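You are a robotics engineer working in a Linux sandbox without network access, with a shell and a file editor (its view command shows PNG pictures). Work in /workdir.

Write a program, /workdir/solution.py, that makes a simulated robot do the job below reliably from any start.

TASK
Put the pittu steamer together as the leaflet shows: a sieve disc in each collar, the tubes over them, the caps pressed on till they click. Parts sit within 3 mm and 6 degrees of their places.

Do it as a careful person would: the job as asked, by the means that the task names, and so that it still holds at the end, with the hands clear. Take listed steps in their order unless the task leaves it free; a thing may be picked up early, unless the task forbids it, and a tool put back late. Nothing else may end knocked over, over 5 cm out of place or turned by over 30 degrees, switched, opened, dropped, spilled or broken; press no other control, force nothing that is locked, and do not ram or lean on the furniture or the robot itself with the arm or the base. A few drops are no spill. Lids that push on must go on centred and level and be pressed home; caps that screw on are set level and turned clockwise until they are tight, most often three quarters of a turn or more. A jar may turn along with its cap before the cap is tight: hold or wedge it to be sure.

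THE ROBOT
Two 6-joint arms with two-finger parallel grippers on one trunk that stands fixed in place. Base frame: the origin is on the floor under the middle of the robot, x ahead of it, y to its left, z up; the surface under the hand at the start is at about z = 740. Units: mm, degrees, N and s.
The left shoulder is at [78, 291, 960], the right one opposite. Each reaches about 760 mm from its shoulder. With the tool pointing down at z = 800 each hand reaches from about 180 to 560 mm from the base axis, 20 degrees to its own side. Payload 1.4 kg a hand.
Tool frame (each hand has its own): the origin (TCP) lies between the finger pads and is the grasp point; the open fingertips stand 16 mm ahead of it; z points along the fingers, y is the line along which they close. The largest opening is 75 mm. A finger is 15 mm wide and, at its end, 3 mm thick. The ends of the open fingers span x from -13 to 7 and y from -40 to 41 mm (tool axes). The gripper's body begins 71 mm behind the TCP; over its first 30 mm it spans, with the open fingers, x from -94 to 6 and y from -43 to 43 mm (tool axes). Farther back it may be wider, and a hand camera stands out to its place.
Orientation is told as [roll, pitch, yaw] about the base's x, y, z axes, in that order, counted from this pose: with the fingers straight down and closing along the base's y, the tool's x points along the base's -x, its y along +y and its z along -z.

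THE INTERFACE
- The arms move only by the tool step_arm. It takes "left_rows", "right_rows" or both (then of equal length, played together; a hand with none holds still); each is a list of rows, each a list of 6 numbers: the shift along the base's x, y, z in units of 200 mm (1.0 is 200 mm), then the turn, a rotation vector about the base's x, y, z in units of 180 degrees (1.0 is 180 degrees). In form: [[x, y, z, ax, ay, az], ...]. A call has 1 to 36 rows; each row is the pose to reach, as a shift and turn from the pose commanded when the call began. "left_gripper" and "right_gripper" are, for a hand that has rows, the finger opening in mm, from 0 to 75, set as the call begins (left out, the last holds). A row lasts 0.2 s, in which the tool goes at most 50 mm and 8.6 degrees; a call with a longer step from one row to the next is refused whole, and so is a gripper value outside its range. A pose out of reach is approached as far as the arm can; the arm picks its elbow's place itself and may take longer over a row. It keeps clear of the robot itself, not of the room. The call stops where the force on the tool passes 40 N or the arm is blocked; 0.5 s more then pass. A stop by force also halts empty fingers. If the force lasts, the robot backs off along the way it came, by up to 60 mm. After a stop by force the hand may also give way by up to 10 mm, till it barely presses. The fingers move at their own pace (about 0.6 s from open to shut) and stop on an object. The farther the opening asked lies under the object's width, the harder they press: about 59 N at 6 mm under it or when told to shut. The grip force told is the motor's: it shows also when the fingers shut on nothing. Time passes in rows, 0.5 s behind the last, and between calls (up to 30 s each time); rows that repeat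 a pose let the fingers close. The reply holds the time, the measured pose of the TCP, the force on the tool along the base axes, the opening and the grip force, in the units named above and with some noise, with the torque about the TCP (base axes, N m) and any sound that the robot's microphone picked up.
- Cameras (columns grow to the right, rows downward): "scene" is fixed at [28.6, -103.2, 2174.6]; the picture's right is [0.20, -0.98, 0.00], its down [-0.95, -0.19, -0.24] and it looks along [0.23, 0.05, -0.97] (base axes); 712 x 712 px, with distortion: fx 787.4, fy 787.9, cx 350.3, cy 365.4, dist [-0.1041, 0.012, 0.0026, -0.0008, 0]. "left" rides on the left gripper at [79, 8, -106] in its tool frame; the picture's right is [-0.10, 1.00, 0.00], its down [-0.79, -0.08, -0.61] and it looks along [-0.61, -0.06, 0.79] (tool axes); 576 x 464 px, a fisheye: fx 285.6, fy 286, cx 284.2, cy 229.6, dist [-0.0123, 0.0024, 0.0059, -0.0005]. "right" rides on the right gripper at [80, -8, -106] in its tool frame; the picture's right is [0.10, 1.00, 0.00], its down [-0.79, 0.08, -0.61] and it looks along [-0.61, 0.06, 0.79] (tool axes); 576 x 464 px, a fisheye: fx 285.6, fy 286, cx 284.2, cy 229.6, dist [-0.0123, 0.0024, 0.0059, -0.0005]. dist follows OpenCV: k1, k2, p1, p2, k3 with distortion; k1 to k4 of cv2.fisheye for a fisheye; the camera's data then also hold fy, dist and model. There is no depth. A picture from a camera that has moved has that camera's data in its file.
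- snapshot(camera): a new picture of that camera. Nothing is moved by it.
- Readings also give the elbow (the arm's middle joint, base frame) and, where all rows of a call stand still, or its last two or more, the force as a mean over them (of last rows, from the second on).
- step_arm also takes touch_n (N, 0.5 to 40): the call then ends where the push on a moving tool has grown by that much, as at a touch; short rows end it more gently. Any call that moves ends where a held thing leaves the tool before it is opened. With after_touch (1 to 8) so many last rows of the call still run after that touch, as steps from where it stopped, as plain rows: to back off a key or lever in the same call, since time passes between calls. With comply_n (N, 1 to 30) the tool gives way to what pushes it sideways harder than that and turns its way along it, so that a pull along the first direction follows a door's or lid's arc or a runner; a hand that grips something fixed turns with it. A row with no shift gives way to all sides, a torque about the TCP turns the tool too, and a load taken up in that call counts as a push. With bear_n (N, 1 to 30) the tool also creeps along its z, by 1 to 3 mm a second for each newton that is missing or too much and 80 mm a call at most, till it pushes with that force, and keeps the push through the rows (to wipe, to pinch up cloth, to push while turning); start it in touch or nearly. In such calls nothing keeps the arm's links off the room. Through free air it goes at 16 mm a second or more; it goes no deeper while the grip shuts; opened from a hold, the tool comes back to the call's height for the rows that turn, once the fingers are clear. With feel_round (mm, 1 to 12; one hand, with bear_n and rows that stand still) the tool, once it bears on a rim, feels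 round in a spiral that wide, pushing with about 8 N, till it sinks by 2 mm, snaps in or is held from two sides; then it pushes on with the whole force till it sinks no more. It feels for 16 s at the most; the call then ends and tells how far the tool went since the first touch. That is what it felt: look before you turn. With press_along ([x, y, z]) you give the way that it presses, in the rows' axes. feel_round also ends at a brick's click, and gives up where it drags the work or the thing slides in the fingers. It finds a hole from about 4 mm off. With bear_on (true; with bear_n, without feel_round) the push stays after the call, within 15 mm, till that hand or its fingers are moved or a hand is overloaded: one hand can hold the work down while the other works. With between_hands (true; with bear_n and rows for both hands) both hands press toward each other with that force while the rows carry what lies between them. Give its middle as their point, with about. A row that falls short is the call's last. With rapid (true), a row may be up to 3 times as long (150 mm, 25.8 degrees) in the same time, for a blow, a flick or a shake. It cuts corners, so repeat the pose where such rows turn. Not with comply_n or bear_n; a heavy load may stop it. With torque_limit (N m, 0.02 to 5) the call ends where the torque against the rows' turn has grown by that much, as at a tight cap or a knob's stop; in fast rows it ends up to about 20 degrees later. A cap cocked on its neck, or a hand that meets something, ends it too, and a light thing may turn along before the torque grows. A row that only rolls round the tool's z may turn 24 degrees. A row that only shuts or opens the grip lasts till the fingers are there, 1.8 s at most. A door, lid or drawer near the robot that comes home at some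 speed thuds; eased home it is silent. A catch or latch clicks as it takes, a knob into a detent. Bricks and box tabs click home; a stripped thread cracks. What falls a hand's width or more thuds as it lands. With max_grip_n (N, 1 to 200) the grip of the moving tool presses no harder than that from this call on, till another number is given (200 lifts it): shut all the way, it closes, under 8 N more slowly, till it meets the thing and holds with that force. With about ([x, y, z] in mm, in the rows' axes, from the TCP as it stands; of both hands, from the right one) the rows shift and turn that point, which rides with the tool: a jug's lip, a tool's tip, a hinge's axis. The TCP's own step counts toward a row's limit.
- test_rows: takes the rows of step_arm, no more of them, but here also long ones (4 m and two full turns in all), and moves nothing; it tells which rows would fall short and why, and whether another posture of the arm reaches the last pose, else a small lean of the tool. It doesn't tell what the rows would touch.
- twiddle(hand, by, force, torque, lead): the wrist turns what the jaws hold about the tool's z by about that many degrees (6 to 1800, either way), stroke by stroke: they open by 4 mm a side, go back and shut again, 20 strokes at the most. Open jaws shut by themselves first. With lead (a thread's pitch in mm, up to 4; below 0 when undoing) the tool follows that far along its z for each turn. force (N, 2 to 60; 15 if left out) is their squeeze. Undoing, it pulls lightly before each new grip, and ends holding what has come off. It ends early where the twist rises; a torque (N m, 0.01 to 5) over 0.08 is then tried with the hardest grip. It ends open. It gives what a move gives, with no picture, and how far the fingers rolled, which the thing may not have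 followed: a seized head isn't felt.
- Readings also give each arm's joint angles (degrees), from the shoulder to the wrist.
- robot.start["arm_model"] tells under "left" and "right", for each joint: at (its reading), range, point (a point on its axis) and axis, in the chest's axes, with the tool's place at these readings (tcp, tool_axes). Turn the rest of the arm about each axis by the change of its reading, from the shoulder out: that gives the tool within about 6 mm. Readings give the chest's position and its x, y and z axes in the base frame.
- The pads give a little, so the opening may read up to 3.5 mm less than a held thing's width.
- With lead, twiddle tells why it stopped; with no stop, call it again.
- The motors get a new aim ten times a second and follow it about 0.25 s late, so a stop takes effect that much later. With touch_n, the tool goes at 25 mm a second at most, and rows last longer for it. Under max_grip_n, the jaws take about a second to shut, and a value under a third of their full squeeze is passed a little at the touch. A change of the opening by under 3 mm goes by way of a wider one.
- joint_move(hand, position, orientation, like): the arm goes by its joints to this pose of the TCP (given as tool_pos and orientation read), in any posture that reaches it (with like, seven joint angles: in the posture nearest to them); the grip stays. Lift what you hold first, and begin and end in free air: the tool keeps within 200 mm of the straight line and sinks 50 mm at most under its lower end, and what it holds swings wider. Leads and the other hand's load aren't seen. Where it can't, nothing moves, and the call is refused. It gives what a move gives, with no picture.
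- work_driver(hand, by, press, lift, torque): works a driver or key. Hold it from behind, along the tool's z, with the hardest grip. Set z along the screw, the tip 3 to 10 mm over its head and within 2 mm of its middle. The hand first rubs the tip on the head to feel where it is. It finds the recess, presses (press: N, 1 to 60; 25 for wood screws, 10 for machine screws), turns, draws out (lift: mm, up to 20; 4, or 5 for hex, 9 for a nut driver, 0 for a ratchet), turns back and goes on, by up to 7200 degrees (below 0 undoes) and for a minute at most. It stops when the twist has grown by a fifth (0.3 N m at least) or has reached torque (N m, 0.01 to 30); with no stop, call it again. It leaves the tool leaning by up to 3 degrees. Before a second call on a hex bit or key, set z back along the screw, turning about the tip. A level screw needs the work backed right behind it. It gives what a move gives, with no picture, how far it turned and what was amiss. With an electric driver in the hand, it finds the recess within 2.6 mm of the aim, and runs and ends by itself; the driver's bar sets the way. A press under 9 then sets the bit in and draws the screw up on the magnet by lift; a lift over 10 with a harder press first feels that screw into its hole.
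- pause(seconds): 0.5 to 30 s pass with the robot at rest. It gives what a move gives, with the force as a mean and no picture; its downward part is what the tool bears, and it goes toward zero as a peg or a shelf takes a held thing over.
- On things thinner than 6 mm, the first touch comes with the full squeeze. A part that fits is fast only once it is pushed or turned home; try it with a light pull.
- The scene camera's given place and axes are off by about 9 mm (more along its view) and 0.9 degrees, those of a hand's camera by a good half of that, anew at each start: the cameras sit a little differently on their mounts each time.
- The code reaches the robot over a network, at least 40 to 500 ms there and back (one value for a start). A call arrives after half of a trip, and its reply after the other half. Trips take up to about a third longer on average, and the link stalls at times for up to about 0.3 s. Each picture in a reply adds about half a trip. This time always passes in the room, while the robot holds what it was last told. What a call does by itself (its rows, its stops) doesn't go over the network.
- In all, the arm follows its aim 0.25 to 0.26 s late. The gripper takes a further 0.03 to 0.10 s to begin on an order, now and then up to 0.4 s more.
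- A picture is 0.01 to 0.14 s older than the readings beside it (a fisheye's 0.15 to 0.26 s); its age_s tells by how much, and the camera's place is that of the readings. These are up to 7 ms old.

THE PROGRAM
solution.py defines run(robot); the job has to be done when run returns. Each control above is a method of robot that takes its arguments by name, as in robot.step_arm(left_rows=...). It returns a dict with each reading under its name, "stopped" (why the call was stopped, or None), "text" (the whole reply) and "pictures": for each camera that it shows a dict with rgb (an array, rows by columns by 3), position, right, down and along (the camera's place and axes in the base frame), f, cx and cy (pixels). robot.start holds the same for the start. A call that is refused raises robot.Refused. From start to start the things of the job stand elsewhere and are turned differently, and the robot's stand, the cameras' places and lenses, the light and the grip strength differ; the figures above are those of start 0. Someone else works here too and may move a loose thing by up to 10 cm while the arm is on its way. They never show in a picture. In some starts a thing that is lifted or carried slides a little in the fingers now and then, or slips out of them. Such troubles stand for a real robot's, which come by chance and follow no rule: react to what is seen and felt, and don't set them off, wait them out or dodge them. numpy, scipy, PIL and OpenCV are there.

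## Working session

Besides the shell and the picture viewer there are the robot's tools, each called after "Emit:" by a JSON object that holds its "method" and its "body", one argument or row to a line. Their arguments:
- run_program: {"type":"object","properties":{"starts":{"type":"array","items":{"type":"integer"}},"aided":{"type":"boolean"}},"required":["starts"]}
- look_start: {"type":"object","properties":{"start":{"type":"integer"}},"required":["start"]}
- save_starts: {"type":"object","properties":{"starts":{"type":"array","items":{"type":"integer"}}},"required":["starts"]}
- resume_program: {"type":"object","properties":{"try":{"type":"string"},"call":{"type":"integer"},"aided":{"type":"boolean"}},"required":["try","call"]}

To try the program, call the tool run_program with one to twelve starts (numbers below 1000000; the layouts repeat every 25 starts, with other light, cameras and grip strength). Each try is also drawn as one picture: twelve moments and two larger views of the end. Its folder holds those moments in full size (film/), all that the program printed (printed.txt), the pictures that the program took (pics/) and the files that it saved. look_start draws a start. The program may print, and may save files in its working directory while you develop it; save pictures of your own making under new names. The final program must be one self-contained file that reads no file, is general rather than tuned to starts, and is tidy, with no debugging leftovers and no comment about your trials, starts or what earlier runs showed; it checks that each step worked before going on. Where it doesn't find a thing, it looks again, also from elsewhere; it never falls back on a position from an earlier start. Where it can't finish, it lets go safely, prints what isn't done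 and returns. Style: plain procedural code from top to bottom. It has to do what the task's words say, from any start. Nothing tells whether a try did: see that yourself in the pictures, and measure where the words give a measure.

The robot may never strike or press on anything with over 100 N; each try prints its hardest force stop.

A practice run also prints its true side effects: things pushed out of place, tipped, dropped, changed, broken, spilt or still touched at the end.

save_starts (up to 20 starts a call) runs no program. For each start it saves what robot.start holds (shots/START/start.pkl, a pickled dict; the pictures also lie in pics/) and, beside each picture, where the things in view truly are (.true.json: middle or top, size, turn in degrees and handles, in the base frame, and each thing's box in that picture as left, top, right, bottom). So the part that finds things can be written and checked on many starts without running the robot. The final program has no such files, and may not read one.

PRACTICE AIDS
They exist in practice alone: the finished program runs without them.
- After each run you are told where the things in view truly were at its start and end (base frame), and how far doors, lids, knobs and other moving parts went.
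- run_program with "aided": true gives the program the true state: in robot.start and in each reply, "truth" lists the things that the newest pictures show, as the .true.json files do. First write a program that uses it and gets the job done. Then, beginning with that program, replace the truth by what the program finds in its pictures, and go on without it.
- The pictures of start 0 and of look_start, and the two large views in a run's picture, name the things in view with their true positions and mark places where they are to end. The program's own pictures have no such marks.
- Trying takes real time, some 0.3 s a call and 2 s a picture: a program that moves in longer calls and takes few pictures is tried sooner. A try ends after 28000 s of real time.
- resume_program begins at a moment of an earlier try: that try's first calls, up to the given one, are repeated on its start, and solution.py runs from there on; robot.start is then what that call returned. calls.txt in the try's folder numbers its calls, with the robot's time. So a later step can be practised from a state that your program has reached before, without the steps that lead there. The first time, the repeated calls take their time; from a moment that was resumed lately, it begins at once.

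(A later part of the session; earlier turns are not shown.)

View /tmp/a.png

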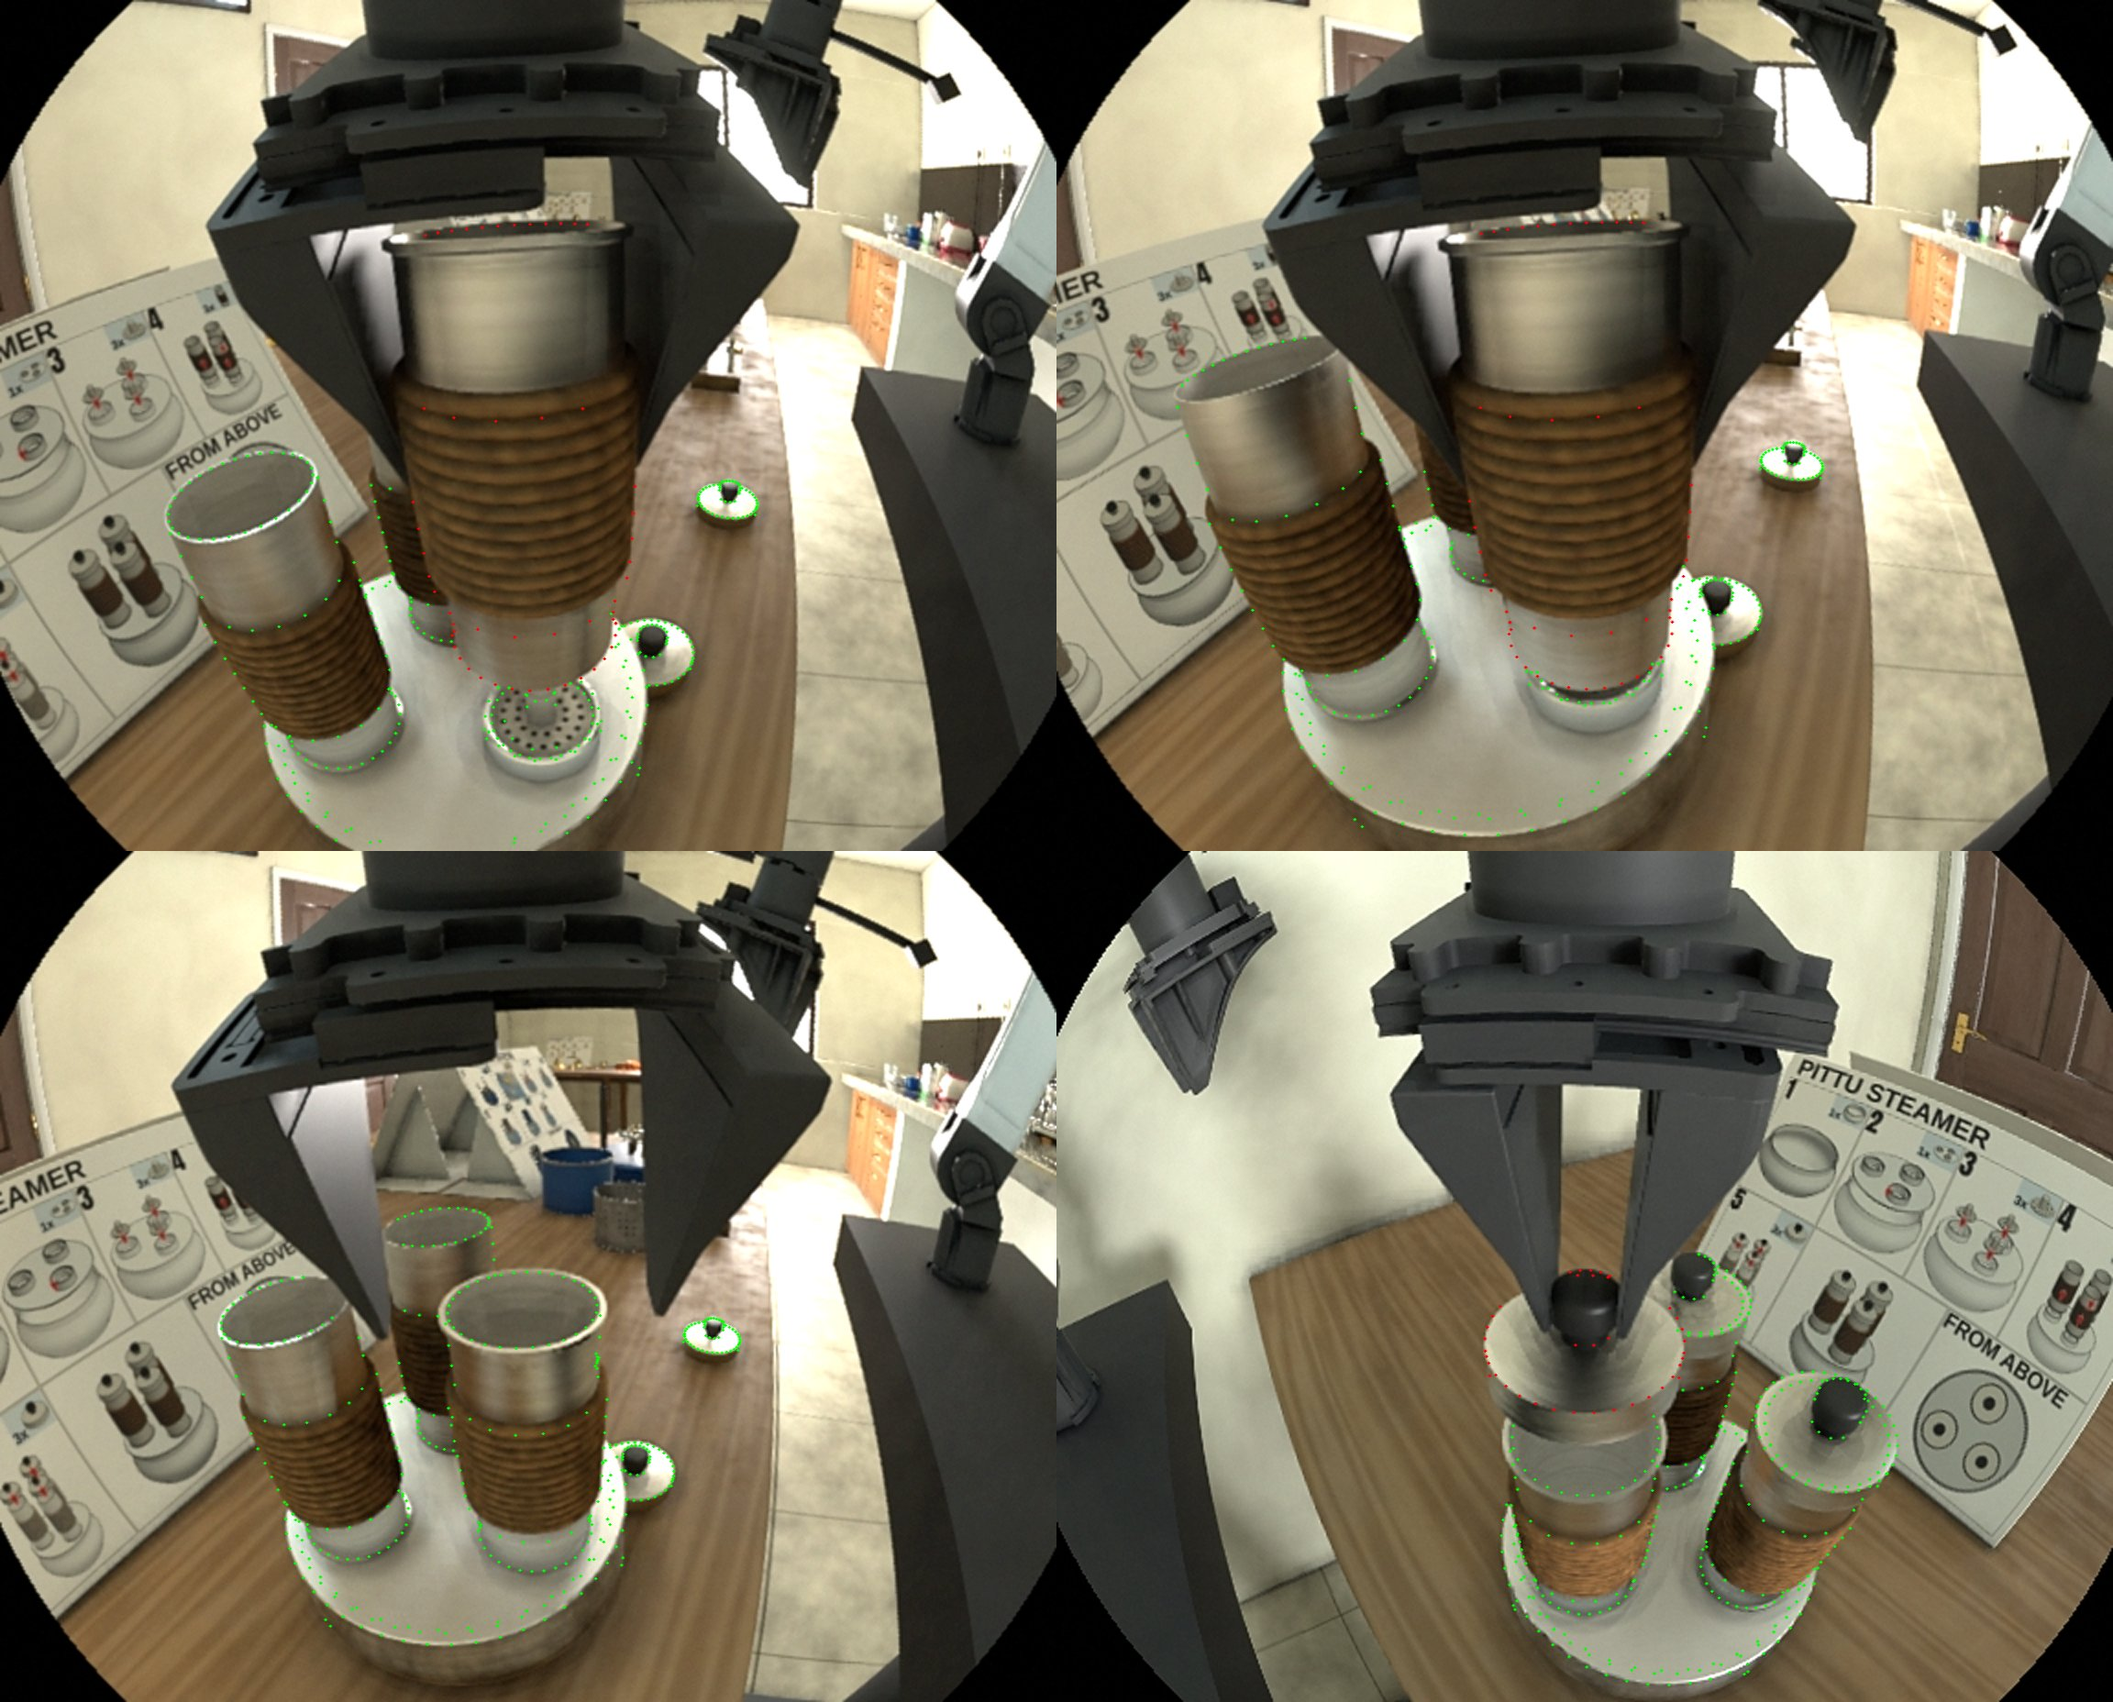

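```bash
cd /workdir; cat src/1_geometry.py; sed -n 140,280p src/6_survey.py
```

```text
"""Puts the pittu steamer together: the lid on the pot, a disc in each collar, the tubes, then the caps.

Lengths are in mm and angles in degrees. A pose is a 4 x 4 matrix. A step is six numbers: a shift, and a turn
about the pose's own origin. One Kalman filter holds the errors of both arms, of the cameras and of all parts.
"""
import cv2
import numpy as np
from scipy import ndimage
from scipy.optimize import least_squares
from scipy.sparse.csgraph import dijkstra
from scipy.spatial.transform import Rotation

inv = np.linalg.inv
norm = np.linalg.norm

TABLE = 740.0
UP = np.array([0.0, 0.0, 1.0])
SIDE = {"left": 1, "right": -1}
DOWN = np.diag([-1.0, 1.0, -1.0, 1.0])


# ---------------------------------------------------------------- poses

def shift(x, y, z):
    pose = np.eye(4)
    pose[:3, 3] = x, y, z
    return pose


def turn(axis, degrees):
    """A turn about x, y or z (0, 1, 2); for an array of angles, an array of turns."""
    angle = np.radians(degrees)
    pose = np.tile(np.eye(4), np.shape(angle) + (1, 1))
    i, j = (axis + 1) % 3, (axis + 2) % 3
    pose[..., i, i] = pose[..., j, j] = np.cos(angle)
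    pose[..., j, i] = np.sin(angle)
    pose[..., i, j] = -np.sin(angle)
    return pose


def carry(pose, points):
    """Points given in the pose's frame, in the outer frame."""
    return np.asarray(points, float) @ np.swapaxes(pose[..., :3, :3], -1, -2) + (
        pose[..., None, :3, 3] if pose.ndim > 2 else pose[:3, 3])


def nudge(pose, step):
    """The pose after a step."""
    moved = shift(*(pose[:3, 3] + step[:3]))
    moved[:3, :3] = Rotation.from_rotvec(step[3:], degrees=True).as_matrix() @ pose[:3, :3]
    return moved


def step_between(start, end):
    swing = Rotation.from_matrix(end[:3, :3] @ start[:3, :3].T).as_rotvec(degrees=True)
    return np.r_[end[:3, 3] - start[:3, 3], swing]


def lever(origin, point):
    """Turns a step about origin into the same step about point."""
    matrix = np.eye(6)
    matrix[:3, 3:] = np.radians(np.cross(np.eye(3), point - origin).T)
    return matrix


def in_axes(pose):
    """Turns a step in the pose's axes into a step in the outer axes."""
    return np.kron(np.eye(2), pose[:3, :3])


def tilt_of(pose):
    return np.degrees(np.arccos(np.clip(pose[2, 2], -1, 1)))


def untwisted(pose):
    """The pose without its turn about its own axis, and the heading toward which that axis leans."""
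    heading = np.degrees(np.arctan2(pose[1, 2], pose[0, 2]))
    return shift(*pose[:3, 3]) @ turn(2, heading) @ turn(1, tilt_of(pose)) @ turn(2, -heading), heading


def yaw_of(pose):
    return np.degrees(np.arctan2(pose[1, 0], pose[0, 0]))


def disc_grid(radius, spacing):
    """A square grid of points that fills a circle."""
    line = np.arange(-radius, radius + 0.01, spacing)
    points = np.stack(np.meshgrid(line, line), -1).reshape(-1, 2)
    return points[norm(points, axis=1) <= radius]


# ---------------------------------------------------------------- the arms' geometry

UPPER_ARM = 264.0
FOREARM = np.hypot(245.0, 60.0)
FOREARM_BEND = np.degrees(np.arctan2(60.0, 245.0))
WRIST_TO_TOOL = np.array([44.0, 0.0, 166.3])
JOINT_LOW = np.array([-100.0, -80.0, 22.0, -84.0, 10.0, -110.0])
JOINT_HIGH = np.array([100.0, 112.0, 150.0, 84.0, 170.0, 110.0])
GRIPPER_WEIGHT = 7.0
GRIPPER_MIDDLE = np.array([-35.0, 0.0, -100.0])
FLEX = np.array([0.0, 0.0, 0.0, 0.8, 0.8, 0.0])
JOINTS, BASE, STRAY, MOUNT, BACKLASH = (slice(i, i + 6) for i in range(0, 30, 6))


def links(hand, base, joints):
    """The frames of the six joints and of the tool, for one posture or an array of them."""
    side, q = SIDE[hand], np.moveaxis(joints, -1, 0)
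    frames = [base @ turn(2, -side * q[0])]
    frames.append(frames[-1] @ shift(20, 0, 0) @ turn(1, q[1]))
    frames.append(frames[-1] @ shift(0, 0, UPPER_ARM) @ turn(1, q[2] - 90))
    frames.append(frames[-1] @ shift(245, 0, 60) @ turn(1, q[3] - 90))
    frames.append(frames[-1] @ shift(0, 0, -74) @ turn(0, side * (q[4] - 90)))
    frames.append(frames[-1] @ turn(2, side * q[5]))
    return frames + [frames[-1] @ DOWN @ shift(*WRIST_TO_TOOL)]


def solve_joints(hand, base, pose):
    """The joint angles for a tool pose, or None where it is out of reach."""
    side, local = SIDE[hand], inv(base) @ pose
    wrist = carry(local, -WRIST_TO_TOOL)
    bearing = np.degrees(np.arctan2(wrist[1], wrist[0]))
    axes = turn(2, -bearing) @ local @ DOWN
    pitch = np.arctan2(axes[0, 2], axes[2, 2])
    out, up = np.hypot(wrist[0], wrist[1]) - 20 + 74 * np.sin(pitch), wrist[2] + 74 * np.cos(pitch)
    span = np.hypot(out, up)
    if not 60 < span < UPPER_ARM + FOREARM:
        return None
    shoulder = np.arctan2(out, up) - np.arccos((span**2 + UPPER_ARM**2 - FOREARM**2) / (2 * span * UPPER_ARM))
    elbow = np.arccos((span**2 - UPPER_ARM**2 - FOREARM**2) / (2 * UPPER_ARM * FOREARM))
    shoulder, elbow = np.degrees(shoulder), np.degrees(elbow) + FOREARM_BEND
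    return np.array([-side * bearing, shoulder, elbow, np.degrees(pitch) + 180 - shoulder - elbow,
                     90 - side * np.degrees(np.arcsin(axes[1, 2])),
                     side * np.degrees(np.arctan2(axes[1, 0], axes[1, 1]))])


def jacobian(hand, frames, point):
    """The step about point that one degree of each joint makes."""
    side = SIDE[hand]
    axes = np.array([sign * frame[:3, axis] for frame, axis, sign
                     in zip(frames, (2, 1, 1, 1, 0, 2), (-side, 1, 1, 1, side, side))])
    origins = np.array([frame[:3, 3] for frame in frames[:6]])
    return np.r_[np.radians(np.cross(axes, point - origins).T), axes.T]


def torques(hand, frames, point, weight):
    """The joint torques (N m) of a weight (N) that hangs at point."""
    return -weight * np.degrees(jacobian(hand, frames, point)[2]) / 1000


def nominal_base(hand):
    return shift(60, 300 * SIDE[hand], 960)


def true_base(arm):
    return nudge(nominal_base(arm["hand"]), arm["error"][BASE])


def load_torques(arm, joints):
    """The joint torques of the part in the hand."""
    if arm["held"] is None:
        return np.zeros(6)
    frames = links(arm["hand"], nominal_base(arm["hand"]), joints)
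    kind = arm["held"]["kind"]
    return torques(arm["hand"], frames, middle_of(kind, frames[-1] @ arm["held"]["pose"]), SHAPES[kind]["weight"])


def joint_error(arm, joints):
    """How far the links stand from the motors' readings, backlash apart."""
    frames = links(arm["hand"], nominal_base(arm["hand"]), joints)
    own = torques(arm["hand"], frames, carry(frames[-1], GRIPPER_MIDDLE), GRIPPER_WEIGHT)
    return arm["error"][JOINTS] + FLEX * (own + load_torques(arm, joints))


def true_joints(arm):
    """The links' angles, as estimated from the motors' readings."""
    return arm["read"] + joint_error(arm, arm["read"]) + arm["play"] * arm["error"][BACKLASH]


def tool_pose(arm, joints=None):
    """Where the tool truly is, now or at these true joint angles."""
    frames = links(arm["hand"], true_base(arm), true_joints(arm) if joints is None else joints)
    return nudge(frames[-1], arm["error"][STRAY])


def joints_for(arm, pose):
    """The true joint angles that put the tool at pose, or None where they are out of range."""
    joints = solve_joints(arm["hand"], true_base(arm), nudge(pose, -arm["error"][STRAY]))
    if joints is None:
        return None
    motors = joints - arm["error"][JOINTS]
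    return joints if (motors > JOINT_LOW).all() and (motors < JOINT_HIGH).all() else None


def aim(point, yaw, lean):
    """The tool pose at point with level jaws, its fingers leaning from straight down toward yaw."""
    return shift(*point) @ turn(2, yaw) @ turn(1, -lean) @ DOWN


def bearing_of(hand, point):
    """The direction of a point as seen from the hand's shoulder."""
    return np.degrees(np.arctan2(point[1] - 300 * SIDE[hand], point[0] - 60))


FINGER_CORNERS = np.array([(7.1, 2.8, 14.5), (7.0, 7.2, -10.6), (7.1, 20.2, -42.0), (7.0, 25.0, -72.0),
                           (7.7, 0.0, 16.5), (-6.7, 0.0, 16.4), (-43.5, 0.5, -34.5), (-94.0, 0.0, -65.0),
                           (-6.7, 2.8, 16.0), (7.0, 0.0, -72.0), (-94.0, 12.0, -72.0)])
FINGER_EDGES = ((0, 1, 8), (1, 2, 16), (4, 5, 3), (5, 6, 16))


def along(start, end, count, radius):
    """A row of balls (x, y, z, radius)."""
    return np.c_[np.linspace(start, end, count), np.full(count, float(radius))]


def gripper_balls(opening, mount):
    """Balls (x, y, z, radius) in the tool's frame that cover the fingers, the gripper's body and its camera."""
    corners = FINGER_CORNERS + (0, opening / 2, 0)
    finger = np.vstack([along(corners[a], corners[b], count, 1) for a, b, count
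                        in ((0, 1, 3), (1, 2, 3), (2, 3, 2), (4, 9, 6), (5, 6, 5), (6, 7, 4), (8, 10, 6))])
    body = [along((x, -30, -86), (x, 30, -86), 4, 16) for x in (-80, -56, -32, -8)]
    return np.vstack([finger, finger * (1, -1, 1, 1), *body, along((-44, 0, -115), (-44, 0, -166), 3, 36),
                      along((-15, 0, -140), mount[:3, 3], 6, 8), [(*mount[:3, 3], 16)]])


def body_balls(arm, joints, opening):
    """The balls of the whole arm in the base frame, for an array of postures."""
    frames = links(arm["hand"], true_base(arm), joints)
    groups = ((frames[1], along((0, 0, 60), (0, 0, UPPER_ARM), 5, 45)),
              (frames[2], along((40, 0, 60), (245, 0, 60), 6, 42)),
              (frames[3], np.vstack([along((0, 0, 0), (0, 0, -74), 3, 42), along((35, 0, -68), (70, 0, -68), 2, 40)])),
              (frames[6], gripper_balls(opening, arm["mount"])))
    return (np.concatenate([carry(frame, balls[:, :3]) for frame, balls in groups], axis=1),
            np.concatenate([balls[:, 3] for _, balls in groups]))


# ---------------------------------------------------------------- the parts' shapes
# Each part stands on z = 0 of its own frame and is round about z.
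# rings: (radius, z, look, points, half arc; below 0 for the far side). sides: (radius, z from, z to, look, points).
# under: rings that count only from low down. wall: the (radius, z) line that blocks the view.
# tints: (radius, z, -1 for grey or +1 for redder than the wood). solids: (radius, z from, z to).

EDGE, DARK, RIDGE = 0, 1, 2
COLLARS = [carry(turn(2, 120.0 * i), (52.0, 0, 0)) for i in range(3)]
SIEVE_FACE, SIEVE_RINGS = 1.7, (9.9, 16.1)
SHAPES = {
    "pot": dict(rings=[(84.4, 81.6, RIDGE, 40, 180), (86.3, 82.0, EDGE, 48, 180)], sides=[(95.0, 36, 44, EDGE, 2)],
                wall=[(70, 0), (88, 20), (93, 40), (84, 74), (84, 80)], tints=[(82, 72, -1), (40, 2, -1)],
                solids=[(96, 0, 60), (88, 60, 82)], radius=96, height=82, weight=5.0),
    "lid": dict(rings=[(92.1, 9.0, EDGE, 56, 180)], sides=[], wall=[(0, 8), (90, 8)],
                tints=[(84, 9, -1), (12, 9, -1)], solids=[(92, 0, 10), (77, 10, 26)],
                radius=92, height=26, weight=3.0),
    "collar": dict(rings=[(23.0, 24.9, RIDGE, 18, 180), (5.4, 10.1, DARK, 8, 180), (15.5, 20.5, EDGE, 10, 180)],
                   sides=[(24.2, 14, 22, EDGE, 2)], wall=[(23, 10), (23, 24), (21, 20), (16.2, 20), (16.2, 10)],
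                   tints=[]),
    "disc": dict(rings=[(20.8, 1.7, EDGE, 32, 180), (5.6, 21.0, EDGE, 8, 180)], sides=[(5.6, 10, 19, EDGE, 2)],
                 wall=[(19.5, 0), (19.5, 1.2), (4.6, 1.2), (4.6, 19.5), (0, 19.5)], tints=[(16, 1.7, -1)],
                 solids=[(21, 0, 2), (6, 2, 22)], radius=21, height=22, weight=0.2),
    "tube": dict(rings=[(27.4, 2.5, RIDGE, 32, 180), (25.3, 125.0, EDGE, 32, 180), (29.7, 30.2, EDGE, 8, 80),
                        (26.6, 90.2, EDGE, 6, 60)],
                 sides=[(30.1, 34, 86, EDGE, 7), (26.4, 96, 122, EDGE, 4), (26.2, 8, 22, EDGE, 2)],
                 wall=[(25, 0), (25, 30), (29, 30), (29, 90), (25, 90), (25, 124)],
                 tints=[(30, 45, 1), (30, 75, 1)], solids=[(30, 0, 92), (27, 92, 125)],
                 radius=30, height=125, weight=1.5),
    "cap": dict(rings=[(28.8, 12.2, EDGE, 36, 180), (9.8, 27.9, DARK, 8, -70), (8.3, 15.6, DARK, 4, 70)],
                sides=[(9.6, 22, 28, DARK, 3), (28.7, 2, 10, EDGE, 2)], under=[(28.8, 0.0, EDGE, 30, 180)],
                wall=[(27.5, 0), (27.5, 11.5), (5.5, 11.5), (5.5, 21), (8.5, 21), (8.5, 27), (0, 27)],
                tints=[(20, 12.3, -1)], solids=[(29.5, 0, 13), (10, 13, 31)], radius=30, height=31, weight=0.5),
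}


def pieces(kind):
    """The round shapes that make up a part, with their places in it."""
    own = [(SHAPES[kind], np.zeros(3))]
    return own + [(SHAPES["collar"], centre) for centre in COLLARS] if kind == "lid" else own


def part_pose(part):
    """The pose in the base frame; a held part's own pose is kept in the tool's frame."""
    return part["pose"] if part["arm"] is None else tool_pose(part["arm"]) @ part["pose"]


def hides(kind, points, eye):
    """Which points the part hides from eye, all in the part's frame."""
    way = eye - points
    length = norm(way, axis=1)[:, None]
    way = way / length
    hidden = np.zeros(len(points), bool)
    for shape, centre in pieces(kind):
        wall, start = np.array(shape["wall"], float), points - centre
        (r0, z0), (r1, z1) = wall[:-1].T, wall[1:].T
        rise = np.where(z1 == z0, 0.01, z1 - z0)
        at, slope = r0 + (r1 - r0) / rise * (start[:, 2:] - z0), (r1 - r0) / rise * way[:, 2:]
        a = (way[:, :2] ** 2).sum(1)[:, None] - slope**2 + 1e-12
        b = (start[:, :2] * way[:, :2]).sum(1)[:, None] - at * slope
        square = b * b - a * ((start[:, :2] ** 2).sum(1)[:, None] - at**2)
        for sign in (1, -1):
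            reach = (sign * np.sqrt(np.maximum(square, 0)) - b) / a
            share = (start[:, 2:] + reach * way[:, 2:] - z0) / rise
            hidden |= ((square > 0) & (reach > 2.0) & (reach < length) & (share >= 0) & (share <= 1)).any(1)
    return hidden


def circle(angles):
    return np.c_[np.cos(angles), np.sin(angles), np.zeros(len(angles))]


def outline(kind, eye):
    """The marks of a part that show from eye: rows of point, outward normal, look and tint, in its frame."""
    rows = []
    for shape, centre in pieces(kind):
        near = eye - centre
        bearing, span = np.arctan2(near[1], near[0]), np.hypot(near[0], near[1])
        for radius, z, look, count, arc in shape["rings"] + shape.get("under", []) * int(near[2] < 0.3 * span):
            if arc == 180 and 0 < near[2] - z < 0.3 * (span - radius):
                count, arc = count // 2, -80
            out = circle(bearing + np.pi * (arc < 0) + np.radians(arc) * ((2 * np.arange(count) + 1) / count - 1))
            points = out * radius + UP * z
            normals = np.cross(np.cross(UP, out), near - points) * (1 if near[2] > z else -1)
            rows.append(np.c_[points + centre, normals / norm(normals, axis=1)[:, None], [(look, 0)] * count])
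        for radius, low, high, look, count in shape["sides"]:
            if span > 1.2 * radius:
                out = circle(bearing + np.repeat([1, -1], count) * np.arccos(radius / span))
                heights = np.tile(np.linspace(low, high, count), 2)[:, None]
                rows.append(np.c_[out * radius + UP * heights + centre, out, [(look, 0)] * (2 * count)])
        for radius, z, tint in shape["tints"]:
            out = circle(bearing + np.arange(12) * np.pi / 6)
            rows.append(np.c_[out * radius + UP * z + centre, out, [(EDGE, tint)] * 12])
    rows = np.vstack(rows)
    return rows[~hides(kind, rows[:, :3], eye)]


def placed(marks, pose):
    """Marks taken from a part's frame into the base frame."""
    return np.c_[carry(pose, marks[:, :3]), marks[:, 3:6] @ pose[:3, :3].T, marks[:, 6:]]


def skin(kind):
    """Points on the outside of a part, in its frame."""
    solids = SHAPES[kind]["solids"]
    floor = disc_grid(solids[0][0] - 5, 25)
    rings = [circle(np.linspace(0, 2 * np.pi, int(radius / 4) + 4, endpoint=False)) * radius + UP * z
             for radius, low, high in solids for z in np.linspace(low, high, int((high - low) / 30) + 2)]
    return np.vstack(rings + [np.c_[floor, np.zeros(len(floor))]])


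def middle_of(kind, pose):
    return carry(pose, UP * SHAPES[kind]["height"] / 2)


def resting(kind, support, tilt):
    """The pose of a part that lies over the origin at this tilt, its lowest point at the height of support."""
    pose = turn(1, float(tilt)) @ shift(0, 0, -SHAPES[kind]["height"] / 2)
    return shift(0, 0, support - carry(pose, skin(kind))[:, 2].min()) @ pose


def finger_outline(opening, eye):
    """The marks of the two fingers, in the tool's frame."""
    rows = []
    for side in (1, -1):
        corners = (FINGER_CORNERS + (0, opening / 2, 0)) * (1, side, 1)
        for a, b, count in FINGER_EDGES:
            points = np.linspace(corners[a], corners[b], count + 2)[1:-1]
            normals = np.cross(corners[b] - corners[a], eye - points)
            rows.append(np.c_[points, normals / norm(normals, axis=1)[:, None], [(EDGE, 0)] * count])
    return np.vstack(rows)


def hunt(job, shots, part, falls):
    """Searches several pictures together for a missing part. A place that was tried before counts for less."""
    kind, blockers, tried, fits = part["kind"], blockers_of(job, None), [], [(shift(0, 0, 0), 0.0)]
    for pose in candidates_for(job, shots, kind, falls):
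        if len(tried) < 24 and sum(norm(middle_of(kind, pose) - middle) < 30 for middle in tried) < 6:
            tried.append(middle_of(kind, pose))
            turned = max((best_turn(shot, kind, pose) for shot in shots), key=lambda option: option[1])[0]
            fit, score = polish(shots, kind, turned, blockers, job["random"])
            if may_lie(job, shots[0], kind, fit):
                fits.append((fit, score - 0.1 * sum(norm((fit - before)[:3, 3]) < 15 for before in part["hunts"])))
    job["fits"] = fits  #dev
    pose, score = max(fits, key=lambda fit: fit[1])
    part["hunts"].append(pose)
    log("hunted", kind, score, middle_of(kind, pose), tilt_of(pose), untwisted(pose)[1])  #dev
    if score > 0.36:
        part.update(pose=pose, trust=2)
        forget(job, part, slack_of(part, 3.0) + np.eye(6) * 0.05**2)
        measure_room(job)


def measure_room(job):
    """Maps how far each cell is from other things (room), and from them or the table's edge (floor).

    Where a part stands there is nothing else, and a small patch of clutter there was that part.
    """
    job["clutter"] = ndimage.binary_fill_holes(job["clutter"])
    blobs = ndimage.label(job["clutter"])[0]
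    areas = np.bincount(blobs.ravel()) * CELL**2
    for part in (part for part in loose(job) if part["arm"] is None):
        under = gap_beside(part, cell_places(), 0) < 10
        small = areas[blobs] < 3000 + 6 * SHAPES[part["kind"]]["radius"] ** 2
        job["clutter"] &= ~(under | small & np.isin(blobs, blobs[under]))
    job["room"] = CELL * (ndimage.distance_transform_edt(~job["clutter"])
                          - ndimage.distance_transform_edt(job["clutter"]))
    job["floor"] = np.minimum(job["room"], job["inside"])


def enter(job, shot, part):
    """Gives a newly found part the doubt of the camera that found it."""
    forget(job, part, slack_of(part, 4.0) + np.eye(6) * 0.05**2)
    middle = middle_of(part["kind"], part["pose"])
    sight = middle - shot["pose"][:3, 3]
    effect = camera_effect(job, shot["camera"], middle)[:3]
    tie = np.eye(len(job["spread"]))
    tie[part["slot"]:part["slot"] + 2] += effect[:2] - np.outer(sight[:2] / sight[2], effect[2])
    job["spread"] = tie @ job["spread"] @ tie.T


def table_cells(job, shot):
    """The cells in which the picture shows the bare table, and those in which it shows a thing that is no part.

    A thing shows by its tint or, if it is of wood itself, by edges that are sharper than the grain.
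    """
    feet = np.dstack([cell_places(), np.full(AREA_CELLS, TABLE)])
    mask, spots, sight = shot["mask"].copy(), pixels(shot, feet), shot["pose"][:3, 3] - feet
    for part in known(job):
        corners = pixels(shot, carry(part_pose(part), skin(part["kind"])))
        cv2.fillConvexPoly(mask, cv2.convexHull(corners.astype(np.int32)), 0)
    shown = sample(cv2.erode(mask, np.ones((9, 9), np.uint8)), spots) > 0.99
    shown &= sight[..., 2] > 0.5 * norm(sight, axis=2)
    near_edges = ndimage.binary_dilation(shown & (sample(shot["contrast"], spots) > 0.08), iterations=5)
    between_edges = ndimage.binary_erosion(near_edges, iterations=5, border_value=1)
    bare = (abs(sample(shot["cues"], spots)[..., 2]) < 0.6) & ~between_edges
    return ndimage.binary_opening(shown & bare, iterations=2), shown & ~bare


def map_table(job, shots):
    """Maps the cells that other things take up, and how far each cell lies inside the table's front edge."""
    places, (wood, other) = cell_places(), np.any([table_cells(job, shot) for shot in shots], axis=0)
    middle = np.flatnonzero(wood.any(0) & (abs(places[0, :, 1]) < 450))
    across, front = places[0, middle, 1], places[wood.argmax(0)[middle], 0, 0]
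    slope = min(np.linspace(-0.5, 0.5, 101), key=lambda k: np.ptp(np.percentile(front - k * across, (10, 60))))
    job["inside"] = places[..., 0] - slope * places[..., 1] - np.percentile(front - slope * across, 35)
    clutter = ndimage.binary_opening(other & ~wood & (job["inside"] > 20))
    blobs = ndimage.label(ndimage.binary_dilation(clutter, iterations=4))[0] * clutter
    job["clutter"] = clutter & (np.bincount(blobs.ravel())[blobs] > 160)
    measure_room(job)
    job["dbg"] = wood, other, job["clutter"]  #dev


def follow_steamer(job, shot, lid):
    """Finds the half-built steamer again by its lid, after it has been moved as a whole."""
    old = lid["pose"]
    rest = shift(-old[0, 3], -old[1, 3], 0) @ old
    scores, counts = score_map(shot, "lid", [], rest, gap_beside(lid, cell_places(), 0) < 60)
    place = best_cells(scores * (counts > 0.3), 1, 0)[0][0]
    pose, score = best_turn(shot, "lid", shift(*place, 0) @ rest)
    log("follow", old[:2, 3], place, score)  #dev
    if score > 0.35 and norm(place - old[:2, 3]) > 6:
        steamer = [part for part in known(job) if lid in stack_of(part) or part in stack_of(lid)]
        moved = np.zeros((len(job["spread"]), 6))
        for part in steamer:
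            part["pose"] = pose @ inv(old) @ part["pose"]
            moved[states(part)] = lever(pose[:3, 3], part["pose"][:3, 3])
        job["spread"] += moved @ np.diag([4.0, 4.0, 0, 0, 0, 5.0]) ** 2 @ moved.T
        check_all(job, shot, [lid])


def look_over(job, camera):
    """Checks where everything stands in a new picture, refines the map and searches for what is missing."""
    shot = observe(job, camera)
    for lid in seated(job, "lid"):
        if lid["trust"] < 1:
            follow_steamer(job, shot, lid)
    job["clutter"] &= ~table_cells(job, shot)[0]
    discover(job, shot)
    return shot


def survey(job):
    """Calibrates the cameras, finds the parts and maps the table."""
    for hand, arm in job["arms"].items():
        fit_mount(job, prepare(job, hand, job["robot"].start["pictures"][hand], True))
        take_command(job, arm, REST)
    note(job, job["robot"].pause(seconds=1.0))
    for hand in SIDE:
        snap(job, hand, True)
    shots = [snap(job, "scene")]
    discover(job, shots[0])
    for hand, arm in job["arms"].items():
        for view in VIEWS:
            glide(job, arm, [joints_for(arm, view_pose(hand, view))])
            shots.append(snap(job, hand))
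            (register if view is VIEWS[0] else check_all)(job, shots[-1])
            report(job, shots[-1], known(job))  #dev
            discover(job, shots[-1])
            if view is VIEWS[2]:
                shots.append(look_over(job, "scene"))
        glide(job, arm, [REST])
    shots = [dict(shot, pose=camera_pose(job, "scene")) if shot["camera"] == "scene" else shot for shot in shots]
    for part in missing(job):
        hunt(job, shots, part, ())
    map_table(job, shots)
```

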